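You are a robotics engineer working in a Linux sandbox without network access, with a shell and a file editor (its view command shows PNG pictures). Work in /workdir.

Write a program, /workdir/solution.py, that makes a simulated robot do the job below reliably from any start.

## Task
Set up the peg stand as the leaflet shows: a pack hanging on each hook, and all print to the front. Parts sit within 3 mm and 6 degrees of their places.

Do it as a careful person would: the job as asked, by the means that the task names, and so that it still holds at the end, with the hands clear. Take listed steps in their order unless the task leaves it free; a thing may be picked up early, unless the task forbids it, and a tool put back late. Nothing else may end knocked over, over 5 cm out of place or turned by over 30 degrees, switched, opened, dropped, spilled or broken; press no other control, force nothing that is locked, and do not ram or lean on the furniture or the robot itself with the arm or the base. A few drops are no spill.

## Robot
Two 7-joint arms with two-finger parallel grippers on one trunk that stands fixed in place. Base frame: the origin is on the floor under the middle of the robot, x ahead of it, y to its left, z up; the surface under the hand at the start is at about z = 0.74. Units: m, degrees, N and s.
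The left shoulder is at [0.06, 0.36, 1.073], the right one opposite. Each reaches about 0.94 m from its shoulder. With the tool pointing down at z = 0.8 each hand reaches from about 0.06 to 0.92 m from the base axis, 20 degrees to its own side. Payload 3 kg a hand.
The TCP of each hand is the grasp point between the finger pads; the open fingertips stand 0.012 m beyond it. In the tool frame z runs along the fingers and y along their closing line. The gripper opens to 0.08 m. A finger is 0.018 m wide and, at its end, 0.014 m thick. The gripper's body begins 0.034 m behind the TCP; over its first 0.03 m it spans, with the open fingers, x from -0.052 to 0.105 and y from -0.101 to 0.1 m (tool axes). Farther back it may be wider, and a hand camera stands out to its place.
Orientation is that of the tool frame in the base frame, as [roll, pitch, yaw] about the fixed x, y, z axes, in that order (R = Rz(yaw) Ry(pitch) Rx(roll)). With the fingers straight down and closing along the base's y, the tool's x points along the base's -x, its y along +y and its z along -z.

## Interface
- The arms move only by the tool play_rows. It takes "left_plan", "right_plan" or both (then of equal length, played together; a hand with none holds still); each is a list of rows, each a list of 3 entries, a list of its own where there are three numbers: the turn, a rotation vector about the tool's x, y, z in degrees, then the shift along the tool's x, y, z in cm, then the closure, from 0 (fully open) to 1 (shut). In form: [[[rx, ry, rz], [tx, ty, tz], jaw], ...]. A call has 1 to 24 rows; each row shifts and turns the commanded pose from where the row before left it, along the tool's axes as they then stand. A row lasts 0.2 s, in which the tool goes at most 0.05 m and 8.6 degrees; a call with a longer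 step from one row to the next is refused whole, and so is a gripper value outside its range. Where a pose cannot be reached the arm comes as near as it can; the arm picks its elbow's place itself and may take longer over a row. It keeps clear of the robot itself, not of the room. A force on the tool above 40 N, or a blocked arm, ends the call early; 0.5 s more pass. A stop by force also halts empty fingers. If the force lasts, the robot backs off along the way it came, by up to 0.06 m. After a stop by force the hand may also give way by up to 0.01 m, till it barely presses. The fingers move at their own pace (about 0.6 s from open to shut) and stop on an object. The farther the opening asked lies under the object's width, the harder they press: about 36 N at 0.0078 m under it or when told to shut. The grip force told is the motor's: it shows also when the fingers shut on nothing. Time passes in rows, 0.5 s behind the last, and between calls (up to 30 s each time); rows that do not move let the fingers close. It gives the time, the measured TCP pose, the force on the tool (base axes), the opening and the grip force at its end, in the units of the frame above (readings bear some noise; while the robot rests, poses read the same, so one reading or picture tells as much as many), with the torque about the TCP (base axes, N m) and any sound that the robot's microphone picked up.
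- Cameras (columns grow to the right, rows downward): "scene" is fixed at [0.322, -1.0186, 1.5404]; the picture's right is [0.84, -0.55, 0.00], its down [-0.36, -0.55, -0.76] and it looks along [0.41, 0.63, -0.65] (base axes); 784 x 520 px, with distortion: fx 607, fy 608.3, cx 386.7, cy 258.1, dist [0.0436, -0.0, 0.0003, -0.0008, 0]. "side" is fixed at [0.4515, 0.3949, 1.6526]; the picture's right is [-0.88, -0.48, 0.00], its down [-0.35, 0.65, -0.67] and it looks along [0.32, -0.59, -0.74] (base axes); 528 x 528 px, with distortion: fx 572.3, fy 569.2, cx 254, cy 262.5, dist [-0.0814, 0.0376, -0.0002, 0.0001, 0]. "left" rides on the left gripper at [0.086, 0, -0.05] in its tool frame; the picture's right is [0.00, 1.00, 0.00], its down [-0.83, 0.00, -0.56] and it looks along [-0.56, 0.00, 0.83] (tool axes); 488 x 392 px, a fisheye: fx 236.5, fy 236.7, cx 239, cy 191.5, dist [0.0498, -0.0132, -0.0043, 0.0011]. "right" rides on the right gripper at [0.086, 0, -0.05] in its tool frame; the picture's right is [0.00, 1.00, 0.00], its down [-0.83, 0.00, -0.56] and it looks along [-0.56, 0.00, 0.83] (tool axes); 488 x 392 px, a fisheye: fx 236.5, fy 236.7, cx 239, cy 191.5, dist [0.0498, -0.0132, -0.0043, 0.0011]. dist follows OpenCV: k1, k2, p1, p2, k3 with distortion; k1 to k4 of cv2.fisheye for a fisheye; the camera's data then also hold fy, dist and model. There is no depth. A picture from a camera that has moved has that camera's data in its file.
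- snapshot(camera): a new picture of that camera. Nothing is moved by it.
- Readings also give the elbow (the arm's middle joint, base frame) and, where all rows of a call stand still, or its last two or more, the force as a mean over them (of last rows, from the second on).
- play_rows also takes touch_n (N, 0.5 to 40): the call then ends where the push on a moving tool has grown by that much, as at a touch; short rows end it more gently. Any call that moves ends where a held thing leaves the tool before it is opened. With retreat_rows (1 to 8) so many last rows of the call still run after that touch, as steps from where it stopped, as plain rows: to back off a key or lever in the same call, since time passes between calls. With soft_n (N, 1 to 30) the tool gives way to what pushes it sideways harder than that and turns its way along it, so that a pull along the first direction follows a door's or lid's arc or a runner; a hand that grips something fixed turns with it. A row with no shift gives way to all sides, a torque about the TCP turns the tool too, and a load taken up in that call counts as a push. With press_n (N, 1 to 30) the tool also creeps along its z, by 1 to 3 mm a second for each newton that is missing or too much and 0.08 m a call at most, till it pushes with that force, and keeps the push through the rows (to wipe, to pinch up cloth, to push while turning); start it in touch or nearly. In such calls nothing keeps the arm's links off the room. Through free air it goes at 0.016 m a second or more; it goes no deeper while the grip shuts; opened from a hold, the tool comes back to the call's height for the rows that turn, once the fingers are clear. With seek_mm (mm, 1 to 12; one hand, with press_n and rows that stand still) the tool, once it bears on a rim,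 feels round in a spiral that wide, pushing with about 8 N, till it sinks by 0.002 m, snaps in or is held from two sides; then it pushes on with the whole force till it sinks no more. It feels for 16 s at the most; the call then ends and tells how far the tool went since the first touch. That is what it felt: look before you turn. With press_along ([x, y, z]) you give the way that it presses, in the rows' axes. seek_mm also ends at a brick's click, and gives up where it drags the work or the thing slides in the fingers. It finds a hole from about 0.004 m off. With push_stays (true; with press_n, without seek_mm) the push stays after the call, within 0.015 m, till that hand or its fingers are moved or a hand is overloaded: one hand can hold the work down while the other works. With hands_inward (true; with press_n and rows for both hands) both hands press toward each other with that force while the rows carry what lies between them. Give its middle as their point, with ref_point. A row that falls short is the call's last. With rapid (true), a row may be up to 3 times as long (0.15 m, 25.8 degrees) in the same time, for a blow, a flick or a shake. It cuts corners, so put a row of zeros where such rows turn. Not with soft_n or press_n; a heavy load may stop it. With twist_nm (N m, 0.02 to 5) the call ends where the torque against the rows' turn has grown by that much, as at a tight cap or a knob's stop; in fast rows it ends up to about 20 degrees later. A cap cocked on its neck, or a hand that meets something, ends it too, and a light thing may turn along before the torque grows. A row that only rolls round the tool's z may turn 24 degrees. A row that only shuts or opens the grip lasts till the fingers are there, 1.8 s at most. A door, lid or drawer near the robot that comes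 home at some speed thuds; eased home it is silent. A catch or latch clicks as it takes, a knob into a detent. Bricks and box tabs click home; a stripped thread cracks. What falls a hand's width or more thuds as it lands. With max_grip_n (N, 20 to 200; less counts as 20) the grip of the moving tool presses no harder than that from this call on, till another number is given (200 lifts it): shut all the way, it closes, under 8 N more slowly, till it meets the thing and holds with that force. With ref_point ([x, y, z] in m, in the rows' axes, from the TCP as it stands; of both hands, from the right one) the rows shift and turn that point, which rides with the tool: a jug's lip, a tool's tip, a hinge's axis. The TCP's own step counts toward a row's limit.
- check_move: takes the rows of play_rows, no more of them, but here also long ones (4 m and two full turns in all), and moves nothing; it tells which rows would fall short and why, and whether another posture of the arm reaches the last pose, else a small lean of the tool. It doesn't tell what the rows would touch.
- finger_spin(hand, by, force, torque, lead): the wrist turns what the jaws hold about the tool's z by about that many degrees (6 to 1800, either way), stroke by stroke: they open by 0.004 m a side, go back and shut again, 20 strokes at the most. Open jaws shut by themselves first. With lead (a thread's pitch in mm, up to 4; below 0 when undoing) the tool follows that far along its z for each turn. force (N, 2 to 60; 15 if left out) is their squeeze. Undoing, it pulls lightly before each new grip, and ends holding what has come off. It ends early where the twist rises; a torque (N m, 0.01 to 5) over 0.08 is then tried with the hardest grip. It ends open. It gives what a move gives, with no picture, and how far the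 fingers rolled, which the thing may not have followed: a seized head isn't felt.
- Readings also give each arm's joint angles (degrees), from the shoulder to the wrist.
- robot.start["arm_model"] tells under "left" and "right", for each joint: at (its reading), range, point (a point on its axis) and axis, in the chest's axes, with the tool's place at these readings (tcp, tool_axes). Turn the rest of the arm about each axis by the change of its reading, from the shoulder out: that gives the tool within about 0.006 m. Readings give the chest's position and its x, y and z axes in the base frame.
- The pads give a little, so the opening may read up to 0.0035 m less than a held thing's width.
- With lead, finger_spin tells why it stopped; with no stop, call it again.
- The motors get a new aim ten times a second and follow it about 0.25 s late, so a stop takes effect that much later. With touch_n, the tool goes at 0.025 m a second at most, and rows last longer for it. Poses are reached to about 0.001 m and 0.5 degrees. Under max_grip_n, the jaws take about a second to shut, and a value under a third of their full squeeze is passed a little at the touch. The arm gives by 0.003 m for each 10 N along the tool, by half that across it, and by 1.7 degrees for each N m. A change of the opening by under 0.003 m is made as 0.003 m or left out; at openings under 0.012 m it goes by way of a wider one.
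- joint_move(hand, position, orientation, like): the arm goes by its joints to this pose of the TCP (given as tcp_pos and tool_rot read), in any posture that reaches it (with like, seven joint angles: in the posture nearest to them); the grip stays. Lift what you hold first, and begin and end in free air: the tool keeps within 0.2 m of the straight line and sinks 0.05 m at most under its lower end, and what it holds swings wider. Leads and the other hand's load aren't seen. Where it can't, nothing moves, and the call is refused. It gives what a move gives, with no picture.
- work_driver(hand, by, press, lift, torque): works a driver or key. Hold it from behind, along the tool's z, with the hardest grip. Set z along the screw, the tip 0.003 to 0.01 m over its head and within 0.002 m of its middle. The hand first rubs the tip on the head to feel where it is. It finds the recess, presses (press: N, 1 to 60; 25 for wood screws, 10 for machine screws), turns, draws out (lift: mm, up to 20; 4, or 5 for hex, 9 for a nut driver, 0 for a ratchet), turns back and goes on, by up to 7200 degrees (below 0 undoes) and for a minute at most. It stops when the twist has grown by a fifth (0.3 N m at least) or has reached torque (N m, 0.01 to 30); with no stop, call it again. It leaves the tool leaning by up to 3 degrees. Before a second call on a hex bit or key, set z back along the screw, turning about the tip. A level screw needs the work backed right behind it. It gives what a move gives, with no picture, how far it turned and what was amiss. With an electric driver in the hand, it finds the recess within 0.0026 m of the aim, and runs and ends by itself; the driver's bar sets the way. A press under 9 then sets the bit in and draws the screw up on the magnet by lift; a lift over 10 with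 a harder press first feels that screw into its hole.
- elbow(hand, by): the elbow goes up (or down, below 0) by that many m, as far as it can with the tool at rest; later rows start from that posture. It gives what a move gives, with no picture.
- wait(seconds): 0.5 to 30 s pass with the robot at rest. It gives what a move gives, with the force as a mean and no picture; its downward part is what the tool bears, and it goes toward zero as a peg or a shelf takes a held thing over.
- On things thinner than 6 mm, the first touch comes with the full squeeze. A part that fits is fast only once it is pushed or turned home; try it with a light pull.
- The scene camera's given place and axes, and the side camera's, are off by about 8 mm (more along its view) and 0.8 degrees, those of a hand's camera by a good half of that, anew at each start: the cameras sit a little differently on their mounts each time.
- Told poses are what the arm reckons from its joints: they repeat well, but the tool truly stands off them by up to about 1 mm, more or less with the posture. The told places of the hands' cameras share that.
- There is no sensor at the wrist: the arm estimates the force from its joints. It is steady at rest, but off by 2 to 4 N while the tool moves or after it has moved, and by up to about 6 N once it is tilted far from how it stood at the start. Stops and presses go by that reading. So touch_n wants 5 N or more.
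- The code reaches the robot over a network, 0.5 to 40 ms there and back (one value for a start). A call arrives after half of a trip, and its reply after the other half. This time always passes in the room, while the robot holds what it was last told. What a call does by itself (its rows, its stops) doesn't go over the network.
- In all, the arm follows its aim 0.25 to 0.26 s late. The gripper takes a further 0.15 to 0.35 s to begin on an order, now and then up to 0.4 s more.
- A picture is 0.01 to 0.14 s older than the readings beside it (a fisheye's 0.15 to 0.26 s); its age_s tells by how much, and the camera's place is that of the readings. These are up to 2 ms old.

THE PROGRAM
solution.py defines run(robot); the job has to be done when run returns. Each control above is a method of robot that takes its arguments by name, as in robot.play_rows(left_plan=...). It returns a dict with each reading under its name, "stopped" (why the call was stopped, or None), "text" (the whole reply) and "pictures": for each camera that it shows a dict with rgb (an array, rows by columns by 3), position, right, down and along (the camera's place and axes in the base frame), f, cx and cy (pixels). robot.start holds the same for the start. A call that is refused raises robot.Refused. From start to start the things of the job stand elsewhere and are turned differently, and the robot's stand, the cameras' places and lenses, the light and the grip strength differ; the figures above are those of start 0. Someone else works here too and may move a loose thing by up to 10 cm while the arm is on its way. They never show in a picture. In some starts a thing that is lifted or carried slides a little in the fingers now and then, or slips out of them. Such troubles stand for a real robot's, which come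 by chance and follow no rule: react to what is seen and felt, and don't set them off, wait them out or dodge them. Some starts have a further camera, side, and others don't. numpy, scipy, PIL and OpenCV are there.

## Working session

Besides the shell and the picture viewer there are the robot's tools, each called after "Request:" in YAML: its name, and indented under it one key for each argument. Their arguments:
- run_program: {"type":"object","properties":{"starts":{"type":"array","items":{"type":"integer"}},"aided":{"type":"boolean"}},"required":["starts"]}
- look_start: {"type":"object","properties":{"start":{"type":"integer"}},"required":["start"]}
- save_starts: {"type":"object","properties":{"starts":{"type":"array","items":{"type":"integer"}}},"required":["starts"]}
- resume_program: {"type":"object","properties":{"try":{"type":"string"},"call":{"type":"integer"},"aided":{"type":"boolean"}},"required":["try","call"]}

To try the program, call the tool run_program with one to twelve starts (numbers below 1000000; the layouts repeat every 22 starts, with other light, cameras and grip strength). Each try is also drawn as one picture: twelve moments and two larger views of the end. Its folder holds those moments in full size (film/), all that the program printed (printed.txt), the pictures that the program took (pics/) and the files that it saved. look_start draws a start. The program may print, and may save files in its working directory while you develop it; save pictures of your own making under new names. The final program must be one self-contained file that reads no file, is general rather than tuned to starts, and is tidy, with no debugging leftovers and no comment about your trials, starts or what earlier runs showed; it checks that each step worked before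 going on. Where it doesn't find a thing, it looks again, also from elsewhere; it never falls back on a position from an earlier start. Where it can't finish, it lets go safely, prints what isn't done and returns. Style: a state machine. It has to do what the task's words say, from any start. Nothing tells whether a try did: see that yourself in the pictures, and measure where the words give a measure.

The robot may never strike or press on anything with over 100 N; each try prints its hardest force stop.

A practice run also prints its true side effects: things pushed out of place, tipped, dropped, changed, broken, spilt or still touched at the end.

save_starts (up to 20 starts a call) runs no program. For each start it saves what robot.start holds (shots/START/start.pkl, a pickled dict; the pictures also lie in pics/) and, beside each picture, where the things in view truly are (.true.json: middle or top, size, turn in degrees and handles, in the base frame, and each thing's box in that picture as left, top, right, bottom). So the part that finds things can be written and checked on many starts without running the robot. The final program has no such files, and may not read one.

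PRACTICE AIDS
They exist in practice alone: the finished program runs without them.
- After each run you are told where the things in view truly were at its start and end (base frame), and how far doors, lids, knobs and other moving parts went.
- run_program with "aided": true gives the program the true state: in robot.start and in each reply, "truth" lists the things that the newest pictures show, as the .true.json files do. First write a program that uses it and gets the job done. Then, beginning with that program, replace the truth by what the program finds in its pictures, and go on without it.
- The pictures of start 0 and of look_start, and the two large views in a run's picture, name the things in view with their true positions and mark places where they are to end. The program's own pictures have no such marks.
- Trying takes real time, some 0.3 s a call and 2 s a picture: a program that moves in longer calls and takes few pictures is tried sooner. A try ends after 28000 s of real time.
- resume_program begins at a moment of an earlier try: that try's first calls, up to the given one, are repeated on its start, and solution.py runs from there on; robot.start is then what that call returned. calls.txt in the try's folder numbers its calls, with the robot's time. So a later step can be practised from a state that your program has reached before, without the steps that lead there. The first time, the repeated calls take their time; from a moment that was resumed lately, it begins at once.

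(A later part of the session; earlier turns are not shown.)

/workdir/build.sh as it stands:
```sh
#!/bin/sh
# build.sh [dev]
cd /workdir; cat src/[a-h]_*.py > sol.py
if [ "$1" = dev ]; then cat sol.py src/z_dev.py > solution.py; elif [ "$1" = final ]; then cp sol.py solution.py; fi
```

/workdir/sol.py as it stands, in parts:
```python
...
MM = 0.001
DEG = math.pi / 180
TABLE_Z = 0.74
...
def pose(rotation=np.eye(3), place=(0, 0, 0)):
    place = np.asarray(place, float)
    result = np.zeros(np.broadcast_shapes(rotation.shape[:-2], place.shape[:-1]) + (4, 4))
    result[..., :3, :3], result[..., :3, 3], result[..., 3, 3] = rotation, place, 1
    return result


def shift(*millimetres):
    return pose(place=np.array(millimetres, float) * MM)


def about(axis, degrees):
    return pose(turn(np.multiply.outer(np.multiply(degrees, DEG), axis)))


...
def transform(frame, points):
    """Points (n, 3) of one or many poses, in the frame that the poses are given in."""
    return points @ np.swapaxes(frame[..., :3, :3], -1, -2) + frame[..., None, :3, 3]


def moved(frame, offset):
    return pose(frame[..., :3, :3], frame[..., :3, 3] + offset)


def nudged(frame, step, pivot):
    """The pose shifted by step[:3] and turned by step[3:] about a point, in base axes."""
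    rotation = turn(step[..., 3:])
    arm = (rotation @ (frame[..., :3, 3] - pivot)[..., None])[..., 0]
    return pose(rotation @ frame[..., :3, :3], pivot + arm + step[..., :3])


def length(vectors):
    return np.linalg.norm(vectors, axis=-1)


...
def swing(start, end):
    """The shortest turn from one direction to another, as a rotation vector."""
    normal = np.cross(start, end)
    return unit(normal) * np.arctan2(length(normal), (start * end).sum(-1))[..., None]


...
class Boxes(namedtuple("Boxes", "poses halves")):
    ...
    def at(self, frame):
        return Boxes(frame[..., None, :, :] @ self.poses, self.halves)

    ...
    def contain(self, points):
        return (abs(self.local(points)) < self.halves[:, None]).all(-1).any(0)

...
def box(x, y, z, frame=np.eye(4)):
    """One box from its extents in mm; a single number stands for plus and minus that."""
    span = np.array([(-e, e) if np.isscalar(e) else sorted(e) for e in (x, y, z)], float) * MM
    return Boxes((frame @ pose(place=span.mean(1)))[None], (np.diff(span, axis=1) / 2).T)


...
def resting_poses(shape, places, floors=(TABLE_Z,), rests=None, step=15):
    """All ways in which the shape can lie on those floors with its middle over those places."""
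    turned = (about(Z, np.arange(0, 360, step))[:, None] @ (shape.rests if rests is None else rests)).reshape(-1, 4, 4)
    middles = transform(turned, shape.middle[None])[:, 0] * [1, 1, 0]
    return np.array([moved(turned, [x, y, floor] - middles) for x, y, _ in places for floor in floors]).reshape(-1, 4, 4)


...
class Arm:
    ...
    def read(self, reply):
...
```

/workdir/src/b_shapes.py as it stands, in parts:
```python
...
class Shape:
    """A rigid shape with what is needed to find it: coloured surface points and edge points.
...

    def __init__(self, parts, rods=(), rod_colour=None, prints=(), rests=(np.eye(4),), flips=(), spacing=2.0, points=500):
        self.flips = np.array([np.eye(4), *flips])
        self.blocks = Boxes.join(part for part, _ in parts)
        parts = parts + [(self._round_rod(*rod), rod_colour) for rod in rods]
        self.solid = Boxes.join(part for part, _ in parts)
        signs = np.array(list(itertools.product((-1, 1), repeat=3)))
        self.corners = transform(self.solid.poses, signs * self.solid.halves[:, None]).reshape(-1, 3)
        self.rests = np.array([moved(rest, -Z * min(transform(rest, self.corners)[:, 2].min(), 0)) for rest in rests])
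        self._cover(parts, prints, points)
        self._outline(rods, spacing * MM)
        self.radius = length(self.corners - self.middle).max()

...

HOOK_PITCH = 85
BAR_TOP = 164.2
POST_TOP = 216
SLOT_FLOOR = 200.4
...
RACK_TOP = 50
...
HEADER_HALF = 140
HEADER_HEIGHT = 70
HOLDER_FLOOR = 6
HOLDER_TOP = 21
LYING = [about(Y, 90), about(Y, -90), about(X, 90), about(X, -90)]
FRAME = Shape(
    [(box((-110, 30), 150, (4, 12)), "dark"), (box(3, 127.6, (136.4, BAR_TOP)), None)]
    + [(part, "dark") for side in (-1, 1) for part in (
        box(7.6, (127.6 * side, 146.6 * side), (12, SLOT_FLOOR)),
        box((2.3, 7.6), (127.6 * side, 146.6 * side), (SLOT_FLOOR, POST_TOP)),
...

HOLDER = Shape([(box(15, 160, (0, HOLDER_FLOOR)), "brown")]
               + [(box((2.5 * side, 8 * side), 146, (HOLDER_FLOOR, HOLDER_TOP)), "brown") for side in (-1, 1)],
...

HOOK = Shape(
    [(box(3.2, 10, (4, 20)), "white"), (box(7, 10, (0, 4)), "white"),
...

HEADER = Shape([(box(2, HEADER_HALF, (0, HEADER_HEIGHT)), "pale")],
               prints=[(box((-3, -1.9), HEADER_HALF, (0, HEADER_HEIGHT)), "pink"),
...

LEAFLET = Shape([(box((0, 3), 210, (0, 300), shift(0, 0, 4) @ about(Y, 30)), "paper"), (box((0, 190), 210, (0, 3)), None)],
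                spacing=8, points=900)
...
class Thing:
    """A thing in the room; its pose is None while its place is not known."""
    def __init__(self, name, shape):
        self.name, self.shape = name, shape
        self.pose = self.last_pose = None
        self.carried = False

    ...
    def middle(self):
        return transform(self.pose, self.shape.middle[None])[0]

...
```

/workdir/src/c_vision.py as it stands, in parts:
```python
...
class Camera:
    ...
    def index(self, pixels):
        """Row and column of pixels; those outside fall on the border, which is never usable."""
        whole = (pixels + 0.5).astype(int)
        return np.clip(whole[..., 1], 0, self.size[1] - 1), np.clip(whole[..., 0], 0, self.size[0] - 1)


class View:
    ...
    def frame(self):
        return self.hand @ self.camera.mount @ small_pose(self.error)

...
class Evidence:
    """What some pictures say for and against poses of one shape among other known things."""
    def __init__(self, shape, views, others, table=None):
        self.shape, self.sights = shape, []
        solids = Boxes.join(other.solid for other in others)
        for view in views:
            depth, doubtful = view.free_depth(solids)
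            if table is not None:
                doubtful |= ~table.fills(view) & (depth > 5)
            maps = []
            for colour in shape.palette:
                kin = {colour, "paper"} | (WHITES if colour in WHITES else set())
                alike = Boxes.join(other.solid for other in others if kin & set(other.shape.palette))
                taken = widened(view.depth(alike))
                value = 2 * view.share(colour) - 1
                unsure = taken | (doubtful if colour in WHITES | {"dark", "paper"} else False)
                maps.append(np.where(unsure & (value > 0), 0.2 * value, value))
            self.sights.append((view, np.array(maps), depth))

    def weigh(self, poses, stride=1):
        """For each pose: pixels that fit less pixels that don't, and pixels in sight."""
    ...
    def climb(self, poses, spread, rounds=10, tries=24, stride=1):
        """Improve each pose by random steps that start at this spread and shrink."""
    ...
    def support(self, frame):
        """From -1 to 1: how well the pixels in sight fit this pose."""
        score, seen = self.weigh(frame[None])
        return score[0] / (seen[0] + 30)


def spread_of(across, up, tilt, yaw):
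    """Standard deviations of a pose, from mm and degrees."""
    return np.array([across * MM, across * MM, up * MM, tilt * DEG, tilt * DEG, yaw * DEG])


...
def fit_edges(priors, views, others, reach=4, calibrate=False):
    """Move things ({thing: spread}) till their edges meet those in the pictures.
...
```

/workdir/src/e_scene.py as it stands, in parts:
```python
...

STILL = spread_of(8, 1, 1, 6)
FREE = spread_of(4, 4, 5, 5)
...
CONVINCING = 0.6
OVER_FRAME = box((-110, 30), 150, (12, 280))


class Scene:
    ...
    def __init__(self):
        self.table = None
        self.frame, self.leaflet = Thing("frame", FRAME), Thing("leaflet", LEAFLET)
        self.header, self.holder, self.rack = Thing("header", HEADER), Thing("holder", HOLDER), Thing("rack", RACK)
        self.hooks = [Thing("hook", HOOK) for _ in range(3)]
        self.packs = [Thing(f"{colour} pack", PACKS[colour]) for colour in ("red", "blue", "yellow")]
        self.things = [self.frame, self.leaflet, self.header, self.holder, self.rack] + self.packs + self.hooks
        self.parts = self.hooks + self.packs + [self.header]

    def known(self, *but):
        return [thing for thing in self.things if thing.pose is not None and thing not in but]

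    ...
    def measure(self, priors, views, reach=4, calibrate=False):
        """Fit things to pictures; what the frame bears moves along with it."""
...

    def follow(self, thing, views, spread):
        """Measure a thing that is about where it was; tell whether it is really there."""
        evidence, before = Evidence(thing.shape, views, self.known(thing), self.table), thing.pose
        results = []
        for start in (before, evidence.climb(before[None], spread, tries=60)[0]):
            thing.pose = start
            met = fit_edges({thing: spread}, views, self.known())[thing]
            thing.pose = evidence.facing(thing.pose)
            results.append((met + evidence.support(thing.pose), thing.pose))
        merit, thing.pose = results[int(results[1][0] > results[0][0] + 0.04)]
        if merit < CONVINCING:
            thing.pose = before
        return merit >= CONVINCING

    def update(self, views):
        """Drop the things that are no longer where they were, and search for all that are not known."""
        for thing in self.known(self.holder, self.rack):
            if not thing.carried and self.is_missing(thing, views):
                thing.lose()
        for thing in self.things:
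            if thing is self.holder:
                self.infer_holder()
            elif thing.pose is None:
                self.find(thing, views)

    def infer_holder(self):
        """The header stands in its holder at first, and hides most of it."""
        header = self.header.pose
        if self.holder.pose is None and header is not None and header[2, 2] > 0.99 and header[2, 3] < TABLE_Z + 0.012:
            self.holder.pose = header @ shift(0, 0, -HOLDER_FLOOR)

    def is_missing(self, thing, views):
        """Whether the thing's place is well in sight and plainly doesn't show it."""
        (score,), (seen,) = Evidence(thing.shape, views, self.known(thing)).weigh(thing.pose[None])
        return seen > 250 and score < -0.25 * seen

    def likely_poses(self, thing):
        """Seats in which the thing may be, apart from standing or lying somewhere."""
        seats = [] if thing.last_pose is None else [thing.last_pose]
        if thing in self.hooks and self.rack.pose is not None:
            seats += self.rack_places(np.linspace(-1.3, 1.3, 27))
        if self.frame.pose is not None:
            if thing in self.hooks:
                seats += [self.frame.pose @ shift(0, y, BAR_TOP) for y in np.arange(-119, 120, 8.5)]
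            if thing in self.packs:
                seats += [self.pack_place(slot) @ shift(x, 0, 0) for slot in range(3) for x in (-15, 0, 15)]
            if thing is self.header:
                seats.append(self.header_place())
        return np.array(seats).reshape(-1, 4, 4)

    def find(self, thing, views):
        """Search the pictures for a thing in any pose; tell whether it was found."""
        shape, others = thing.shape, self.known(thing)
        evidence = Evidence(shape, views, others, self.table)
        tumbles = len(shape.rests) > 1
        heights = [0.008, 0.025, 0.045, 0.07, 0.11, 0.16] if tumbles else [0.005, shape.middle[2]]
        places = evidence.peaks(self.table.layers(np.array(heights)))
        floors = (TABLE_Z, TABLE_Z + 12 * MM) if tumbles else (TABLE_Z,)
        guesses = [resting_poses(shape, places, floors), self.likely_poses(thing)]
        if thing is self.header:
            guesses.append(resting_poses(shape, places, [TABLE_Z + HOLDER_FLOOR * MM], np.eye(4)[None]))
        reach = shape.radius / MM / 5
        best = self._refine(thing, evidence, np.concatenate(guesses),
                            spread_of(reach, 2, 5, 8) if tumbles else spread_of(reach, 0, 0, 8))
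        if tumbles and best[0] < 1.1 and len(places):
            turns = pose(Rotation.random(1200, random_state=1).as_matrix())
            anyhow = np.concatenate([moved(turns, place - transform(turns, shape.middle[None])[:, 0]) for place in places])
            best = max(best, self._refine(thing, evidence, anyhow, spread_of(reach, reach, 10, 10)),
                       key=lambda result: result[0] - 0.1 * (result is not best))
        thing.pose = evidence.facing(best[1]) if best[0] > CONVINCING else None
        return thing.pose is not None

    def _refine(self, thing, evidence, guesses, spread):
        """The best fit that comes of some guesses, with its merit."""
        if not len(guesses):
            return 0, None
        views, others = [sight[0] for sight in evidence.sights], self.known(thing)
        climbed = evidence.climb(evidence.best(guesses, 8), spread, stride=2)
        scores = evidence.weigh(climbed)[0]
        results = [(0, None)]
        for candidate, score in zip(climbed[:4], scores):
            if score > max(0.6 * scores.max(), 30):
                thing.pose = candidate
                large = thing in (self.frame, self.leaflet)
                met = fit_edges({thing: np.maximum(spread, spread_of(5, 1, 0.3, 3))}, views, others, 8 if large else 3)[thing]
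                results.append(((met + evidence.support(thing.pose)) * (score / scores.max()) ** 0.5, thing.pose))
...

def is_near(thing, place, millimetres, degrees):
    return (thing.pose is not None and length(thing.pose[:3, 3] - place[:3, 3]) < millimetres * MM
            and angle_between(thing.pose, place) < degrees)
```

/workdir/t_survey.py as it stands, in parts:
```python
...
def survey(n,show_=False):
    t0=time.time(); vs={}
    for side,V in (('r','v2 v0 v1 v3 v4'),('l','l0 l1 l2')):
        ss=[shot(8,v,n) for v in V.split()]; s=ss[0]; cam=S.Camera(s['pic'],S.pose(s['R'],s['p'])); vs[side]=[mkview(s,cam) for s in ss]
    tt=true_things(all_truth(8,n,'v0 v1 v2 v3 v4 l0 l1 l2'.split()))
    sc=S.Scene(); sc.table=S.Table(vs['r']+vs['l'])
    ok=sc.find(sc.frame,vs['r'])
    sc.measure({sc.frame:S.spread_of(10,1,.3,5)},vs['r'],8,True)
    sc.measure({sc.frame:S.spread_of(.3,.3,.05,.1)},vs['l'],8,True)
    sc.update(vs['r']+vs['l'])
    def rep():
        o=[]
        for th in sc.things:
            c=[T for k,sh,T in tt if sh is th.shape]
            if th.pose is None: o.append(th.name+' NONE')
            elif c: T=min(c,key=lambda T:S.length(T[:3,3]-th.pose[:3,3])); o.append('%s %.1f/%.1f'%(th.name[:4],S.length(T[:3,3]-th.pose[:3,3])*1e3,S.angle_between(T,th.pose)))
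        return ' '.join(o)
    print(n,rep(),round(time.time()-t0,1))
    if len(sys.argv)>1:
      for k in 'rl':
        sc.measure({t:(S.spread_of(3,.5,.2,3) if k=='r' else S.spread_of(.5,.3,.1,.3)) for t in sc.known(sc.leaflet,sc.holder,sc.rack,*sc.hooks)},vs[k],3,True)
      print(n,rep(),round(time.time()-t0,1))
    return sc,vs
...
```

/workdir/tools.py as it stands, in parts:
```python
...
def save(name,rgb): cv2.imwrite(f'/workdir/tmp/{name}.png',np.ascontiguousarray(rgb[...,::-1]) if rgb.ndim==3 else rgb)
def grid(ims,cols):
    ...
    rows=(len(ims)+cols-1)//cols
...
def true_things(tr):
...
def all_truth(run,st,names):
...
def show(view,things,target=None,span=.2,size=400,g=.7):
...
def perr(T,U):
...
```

```bash
cd /workdir && python3 - <<'E'
p='src/e_scene.py'; s=open(p).read()
a=s.index('    def follow('); b=s.index('    def update')
s=s[:a]+'''    def settled(self, thing):
        """The thing's pose put right on what it rests on; None if it is far from any rest."""
        rests = [moved(rest, Z * TABLE_Z) for rest in thing.shape.rests]
        if thing in self.parts:
            if self.frame.pose is not None and OVER_FRAME.at(self.frame.pose).contain(thing.middle[None])[0]:
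                rests = [moved(rest, Z * BASE_TOP * MM) for rest in rests]
            if thing not in self.packs:
                rests.append(pose(place=Z * (TABLE_Z + (HOLDER_FLOOR if thing is self.header else RACK_TOP) * MM)))
        rests = np.array(rests)
        tilts = swing(rests[:, 2, :3] @ thing.pose[:3, :3].T, Z)
        level = nudged(thing.pose, np.hstack([0 * tilts, tilts]), thing.middle)
        drops = rests[:, 2, 3] - level[:, 2, 3]
        misfit = np.hypot(length(tilts) / (15 * DEG), drops / (9 * MM)) + 9 * (rests[:, 2, :3] @ thing.pose[2, :3] < 0)
        best = misfit.argmin()
        return moved(level[best], Z * drops[best]) if misfit[best] < 1 or thing not in self.parts else None

    def _polish(self, thing, evidence, start, spread, reach):
        """The edge fit from a start, with its merit; one that rests properly is preferred to a free one."""
        thing.pose = start
        resting = None if thing.carried else self.settled(thing)
        trials = ([(start, spread, 0)] if thing in self.parts else []) + ([] if resting is None else [(resting, STILL, 0.15)])
        results = []
        for thing.pose, freedom, bonus in trials:
            met = fit_edges({thing: freedom}, evidence.views, self.known(), reach)[thing]
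            facing = evidence.facing(thing.pose)
            results.append(Fit(met + evidence.support(facing) + bonus, facing))
        return max(results, key=lambda fit: fit.merit)

    def follow(self, thing, views, spread):
        """Measure a thing that is about where it was; tell whether it is really there."""
        evidence, before = Evidence(thing.shape, views, self.known(thing), self.table), thing.pose
        near, far = (self._polish(thing, evidence, start, spread, 4)
                     for start in (before, evidence.climb(before[None], spread, tries=60)[0]))
        best = far if far.merit > near.merit + 0.04 else near
        thing.pose = best.pose if best.merit > CONVINCING else before
        return best.merit > CONVINCING

'''+s[b:]
a=s.index('        reach = shape.radius / MM / 5'); b=s.index('def is_near')
s=s[:a]+'''        reach = shape.radius / MM / 5
        best = self._refine(thing, evidence, np.concatenate(guesses),
                            spread_of(reach, 2, 4, 8) if tumbles else spread_of(reach, 0, 0, 8))
        if tumbles and best.merit < 1.2 and len(places):
            turns = pose(Rotation.random(1200, random_state=1).as_matrix())
            anyhow = np.concatenate([moved(turns, place - transform(turns, shape.middle[None])[:, 0]) for place in places])
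            best = max(best, self._refine(thing, evidence, anyhow, spread_of(reach, reach, 10, 10)), key=lambda fit: fit.merit)
        thing.pose = best.pose if best.merit > CONVINCING else None
        return thing.pose is not None

    def _refine(self, thing, evidence, guesses, spread):
        """The best fit that comes of some guesses."""
        results = [Fit(0, None)]
        if len(guesses):
            climbed = evidence.climb(evidence.best(guesses, 8), spread, stride=2)
            scores = evidence.weigh(climbed)[0]
            for candidate, score in zip(climbed[:3], scores):
                if score > max(0.7 * scores.max(), 30):
                    fit = self._polish(thing, evidence, candidate, FREE, 3 if thing in self.parts else 8)
                    results.append(Fit(fit.merit * (score / scores.max()) ** 0.5, fit.pose))
        return max(results, key=lambda fit: fit.merit)


'''+s[b:]
s=s.replace("STILL = spread_of(8, 1, 1, 6)","STILL = spread_of(8, 0.6, 0.3, 6)").replace("TABLE_Z + 12 * MM) if","TABLE_Z + BASE_TOP * MM) if")
s=s.replace("OVER_FRAME = box((-110, 30), 150, (12, 280))\n","OVER_FRAME = box((-110, 30), 150, (BASE_TOP, 280))\n\nFit = namedtuple(\"Fit\", \"merit pose\")\n")
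open(p,'w').write(s)
p='src/b_shapes.py'; s=open(p).read()
s=s.replace("HOOK_PITCH = 85\n","HOOK_PITCH = 85\nBASE_TOP = 12\n").replace("150, (4, 12))","150, (4, BASE_TOP))").replace("(12, SLOT_FLOOR)","(BASE_TOP, SLOT_FLOOR)")
open(p,'w').write(s)
p='src/c_vision.py'; s=open(p).read()
s=s.replace("self.shape, self.sights = shape, []","self.shape, self.views, self.sights = shape, views, []")
open(p,'w').write(s)
p='t_survey.py'; s=open(p).read()
s=s.replace("    sc.measure({sc.frame:S.spread_of(10,1,.3,5)}","    sc.frame.pose=sc.settled(sc.frame)\n    sc.measure({sc.frame:S.spread_of(10,.6,.2,5)}").replace("if len(sys.argv)>1:","if 0:")
open(p,'w').write(s)
E
./build.sh; (python3 t_survey.py 22 23 24 25 26 27 > tmp/o1 & python3 t_survey.py 28 29 30 31 32 > tmp/o2; wait; cat tmp/o1 tmp/o2)
```

```text
22 fram 0.5/0.1 leaf 1.1/0.3 head 9.6/8.3 holder NONE red  0.6/0.7 blue 1.0/0.1 yell 1.5/0.6 hook 0.3/0.1 hook 0.3/1.5 hook 0.5/0.6 25.2
23 fram 1.1/0.2 head 7.8/5.4 red  1.0/0.3 blue 1.2/0.4 yell 1.0/0.4 hook 1.1/0.1 hook 1.1/0.7 hook 1.3/1.5 33.4
24 fram 0.7/0.2 leaf 1.2/0.4 head 5.4/4.8 red  1.1/1.0 blue 1.4/0.7 yell 0.7/0.3 hook 0.5/0.1 hook 0.5/1.2 hook 0.5/0.8 20.6
25 fram 0.8/0.1 leaf 1.4/0.3 head 6.5/5.1 red  1.7/0.6 blue 1.2/0.2 yell 1.7/0.2 hook 0.5/0.4 hook 0.3/0.7 hook 0.3/0.1 22.7
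26 fram 0.6/0.1 leaf 1.4/0.4 head 6.0/4.9 red  0.9/0.3 blue 0.4/0.2 yell 0.9/0.9 hook 0.4/0.7 hook 0.1/0.8 hook 0.4/0.2 30.1
27 fram 1.3/0.1 leaf 2.4/0.3 head 6.2/4.9 red  1.5/0.2 blue 0.7/0.5 yell 1.3/1.0 hook 1.0/0.8 hook 0.8/0.9 hook 1.0/1.6 10.0
28 fram 0.7/0.1 leaf 1.4/0.3 head 6.6/5.3 red  0.7/0.4 blue 0.6/0.4 yell 1.0/0.2 hook 0.7/0.6 hook 0.6/0.1 hook 0.6/0.5 27.0
29 fram 0.8/0.1 leaf 1.8/0.4 head 5.2/4.9 red  0.9/0.2 blue 1.2/0.3 yell 0.5/0.5 hook 0.6/0.6 hook 1.0/0.6 hook 1.1/1.1 30.5
30 fram 0.5/0.1 head 10.7/10.2 holder NONE red  0.7/0.8 blue 0.5/0.5 yell 0.9/0.2 hook 0.4/0.4 hook 0.7/0.1 hook 0.3/1.6 23.7
31 fram 1.3/0.2 leaf 2.1/0.4 head 6.2/5.1 red  0.8/0.4 blue 1.6/0.3 yell 1.2/0.3 hook 0.2/1.0 hook 0.5/0.7 hook 0.5/0.9 25.1
32 fram 0.8/0.2 leaf 1.9/0.3 head 6.4/5.1 red  1.3/0.3 blue 0.9/0.9 yell 0.9/0.5 hook 0.7/0.3 hook 0.9/0.3 hook 0.7/0.9 25.4
```

```bash
cd /workdir && export OMP_NUM_THREADS=1 OPENBLAS_NUM_THREADS=1 && sed -i '1i import os; os.environ["OMP_NUM_THREADS"]=os.environ["OPENBLAS_NUM_THREADS"]="1"' tools.py && cat > v1.py <<'E'
from t_survey import *
sc,vs=survey(22); V=vs['r']+vs['l']; h=sc.header; tt={k:T for k,_,T in true_things(all_truth(8,22,'v0 v1 l0'.split()))}
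print(perr(h.pose,tt['header'])); P0=h.pose
ev=S.Evidence(h.shape,V,sc.known(h),sc.table)
for st in (P0,tt['header']):
    h.pose=st; print(ev.weigh(st[None]),sc.settled(h) is None)
    for sp in (S.FREE,S.STILL):
        h.pose=st; m=S.fit_edges({h:sp},V,sc.known(),3)[h]; print(perr(h.pose,tt['header']),m,ev.support(h.pose))
h.pose=P0
save('a',grid([show(V[k],[h],h.middle,.36,520) for k in (1,2,5,6)],2))
E
python3 v1.py
```

```text
22 fram 0.5/0.1 leaf 1.1/0.3 head 9.6/8.3 holder NONE red  0.6/0.7 blue 1.0/0.1 yell 1.5/0.6 hook 0.3/0.1 hook 0.3/1.5 hook 0.5/0.6 10.6
[ 9.2  0.8  2.7  0.  -8.3 -0. ]
(array([11526.04]), array([13563.66])) False
[ 9.4  1.1  2.6  0.2 -8.4  0. ] 0.6676638526003065 0.8459800246546564
[ 9.5  1.1  2.6  0.1 -8.4  0. ] 0.6628673854972079 0.84842243720297
(array([9619.09]), array([16477.56])) False
[ 5.7  0.4  0.3 -0.4 -4.5 -0.3] 0.6298411199520577 0.762287849482711
[ 1.   0.7 -0.9  0.  -0.2 -0. ] 0.539509244388885 0.589577392306157
```

View /workdir/tmp/a.png

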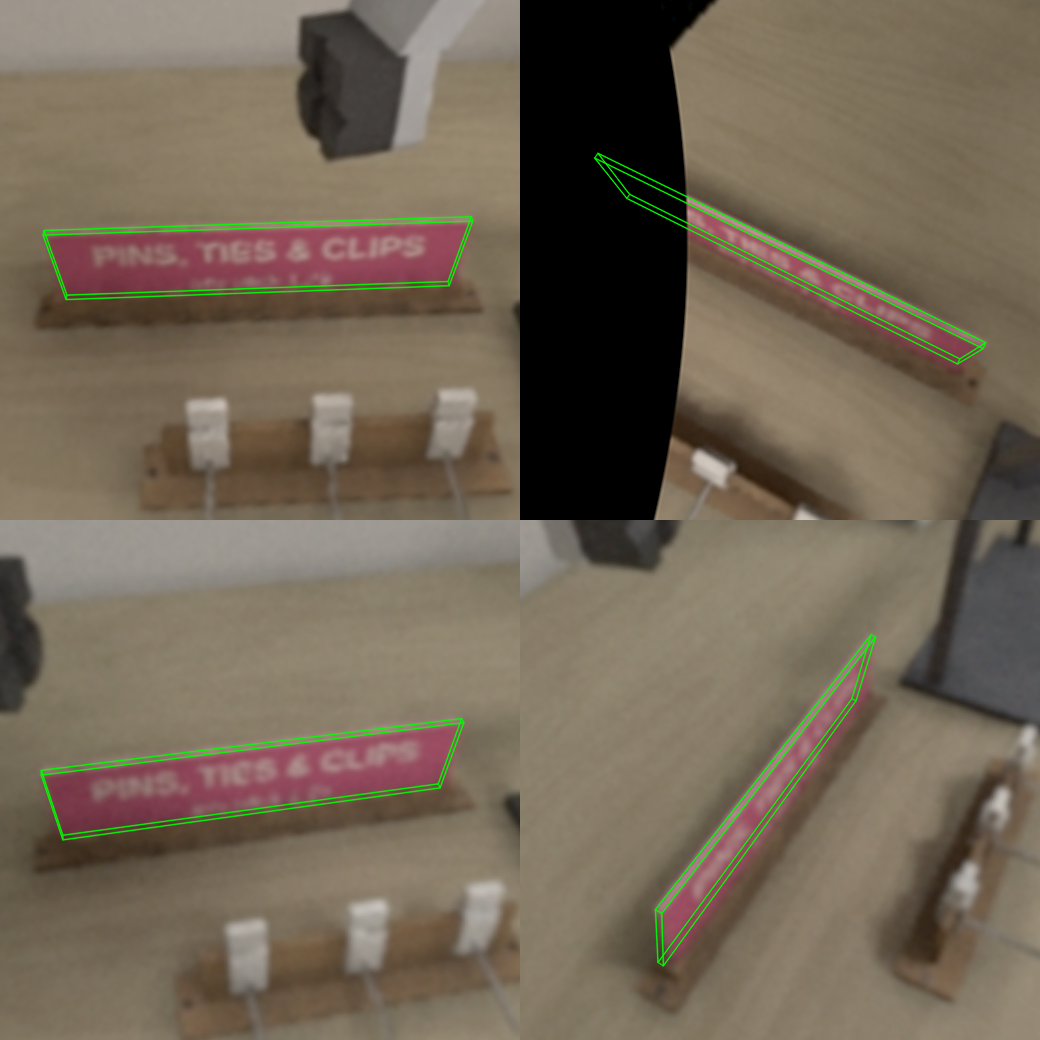

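```bash
cd /workdir && python3 - <<'E'
p='src/b_shapes.py'; s=open(p).read()
a=s.index('HOLDER = Shape('); b=s.index('HOOK = Shape(')
s=s[:a]+s[b:]
a=s.index('HEADER = Shape('); b=s.index('LEAFLET = Shape(')
s=s[:a]+'''
def header_board(bottom):
    """The header's part and its prints, with its lower edge at that height."""
    base = shift(0, 0, bottom)
    return ([(box(2, HEADER_HALF, (0, HEADER_HEIGHT), base), "pale")],
            [(box((-3, -1.9), HEADER_HALF, (0, HEADER_HEIGHT), base), "pink"), (box((-3, -1.9), 114, (39, 60), base), "title")])


HEADER = Shape(*header_board(0), rests=LYING[:2], spacing=3, points=1000,
               flips=[about(Z, 180)] + [shift(0, 0, HEADER_HEIGHT) @ about(axis, 180) for axis in (X, Y)])

HOLDER_PARTS = [(box(15, 160, (0, HOLDER_FLOOR)), "brown")] + [
    (box((2.5 * side, 8 * side), 146, (HOLDER_FLOOR, HOLDER_TOP)), "brown") for side in (-1, 1)]
HOLDER = Shape(HOLDER_PARTS, spacing=4)
FULL_HOLDER = Shape(HOLDER_PARTS + header_board(HOLDER_FLOOR)[0], header_board(HOLDER_FLOOR)[1], spacing=4, points=1200)

'''+s[b:]
s=s.replace("def __init__(self, parts, rods=(), rod_colour=None, prints=(), rests","def __init__(self, parts, prints=(), rods=(), rod_colour=None, rests")
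open(p,'w').write(s)
p='src/e_scene.py'; s=open(p).read()
a=s.index('        for thing in self.things:\n            if thing is self.holder'); b=s.index('    def is_missing')
s=s[:a]+'''        for thing in self.things:
            if thing is self.holder and thing.pose is None:
                self.find_full_holder(views)
            if thing.pose is None:
                self.find(thing, views)

    def find_full_holder(self, views):
        """The header and its holder hide much of each other, so they are first looked for as one."""
        both = Thing("full holder", FULL_HOLDER)
        if self.header.pose is None and self.find(both, views):
            self.holder.pose, self.header.pose = both.pose, both.pose @ shift(0, 0, HOLDER_FLOOR)

'''+s[b:]
s=s.replace("[self.frame, self.leaflet, self.header, self.holder, self.rack] + self.packs","[self.frame, self.leaflet, self.holder, self.rack, self.header] + self.packs")
s=s.replace('''        if thing is self.header:
            guesses.append(resting_poses(shape, places, [TABLE_Z + HOLDER_FLOOR * MM], np.eye(4)[None]))
''','')
s=s.replace('''        if self.frame.pose is not None:
            if thing in self.hooks:''','''        if thing is self.header and self.holder.pose is not None:
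            seats.append(self.holder.pose @ shift(0, 0, HOLDER_FLOOR))
        if self.frame.pose is not None:
            if thing in self.hooks:''')
s=s.replace("            met = fit_edges({thing: freedom}, evidence.views, self.known(), reach)[thing]","            met = fit_edges({thing: freedom}, evidence.views, self.known(), reach)[thing]")
open(p,'w').write(s)
E
./build.sh; (python3 t_survey.py 22 23 24 25 26 27 > tmp/o1 & python3 t_survey.py 28 29 30 31 32 > tmp/o2; wait; cat tmp/o1 tmp/o2)
```

```text
22 fram 0.5/0.1 leaf 1.1/0.3 head 1.6/0.3 red  0.6/0.6 blue 1.0/0.1 yell 1.5/0.6 hook 0.3/0.1 hook 0.3/1.4 hook 0.6/0.5 10.6
23 fram 1.1/0.2 head 2.1/0.3 red  1.0/0.3 blue 1.2/0.4 yell 1.0/0.4 hook 1.1/0.1 hook 1.0/0.8 hook 1.3/1.6 11.4
24 fram 0.7/0.2 leaf 1.2/0.4 head 1.1/0.2 red  1.1/0.9 blue 1.4/0.6 yell 0.7/0.3 hook 0.4/0.1 hook 0.6/0.8 hook 0.5/1.1 9.5
25 fram 0.8/0.1 leaf 1.4/0.3 head 1.7/0.2 red  1.7/0.6 blue 1.2/0.2 yell 1.7/0.2 hook 0.5/0.4 hook 0.3/0.7 hook 0.3/0.1 10.6
26 fram 0.6/0.1 leaf 1.4/0.4 head 1.2/0.2 red  0.9/0.3 blue 0.4/0.3 yell 0.9/1.0 hook 0.4/0.7 hook 0.1/0.8 hook 0.4/0.1 10.5
27 fram 1.3/0.1 leaf 2.4/0.3 head 1.4/0.2 red  1.5/0.2 blue 0.7/0.4 yell 1.3/1.0 hook 1.0/0.8 hook 0.8/0.8 hook 1.0/1.6 9.5
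28 fram 0.7/0.1 leaf 1.4/0.3 head 1.6/0.4 red  0.8/0.4 blue 0.6/0.4 yell 1.0/0.2 hook 0.8/0.5 hook 0.6/0.1 hook 0.6/0.5 10.3
29 fram 0.8/0.1 leaf 1.8/0.4 head 0.8/0.2 red  0.9/0.2 blue 1.2/0.3 yell 0.5/0.5 hook 0.6/0.6 hook 1.0/0.6 hook 1.1/0.8 11.2
30 fram 0.5/0.1 head 1.4/0.2 red  0.7/0.8 blue 0.5/0.5 yell 0.9/0.2 hook 0.4/0.4 hook 0.7/0.1 hook 0.4/1.6 10.1
31 fram 1.3/0.2 leaf 2.1/0.4 head 1.6/0.2 red  0.8/0.4 blue 1.6/0.3 yell 1.2/0.3 hook 0.5/0.7 hook 0.2/1.0 hook 0.4/1.0 10.5
32 fram 0.8/0.2 leaf 1.9/0.3 head 1.8/0.3 red  1.3/0.3 blue 0.9/0.9 yell 0.9/0.5 hook 0.7/0.3 hook 0.7/1.4 hook 0.9/0.3 10.3
```

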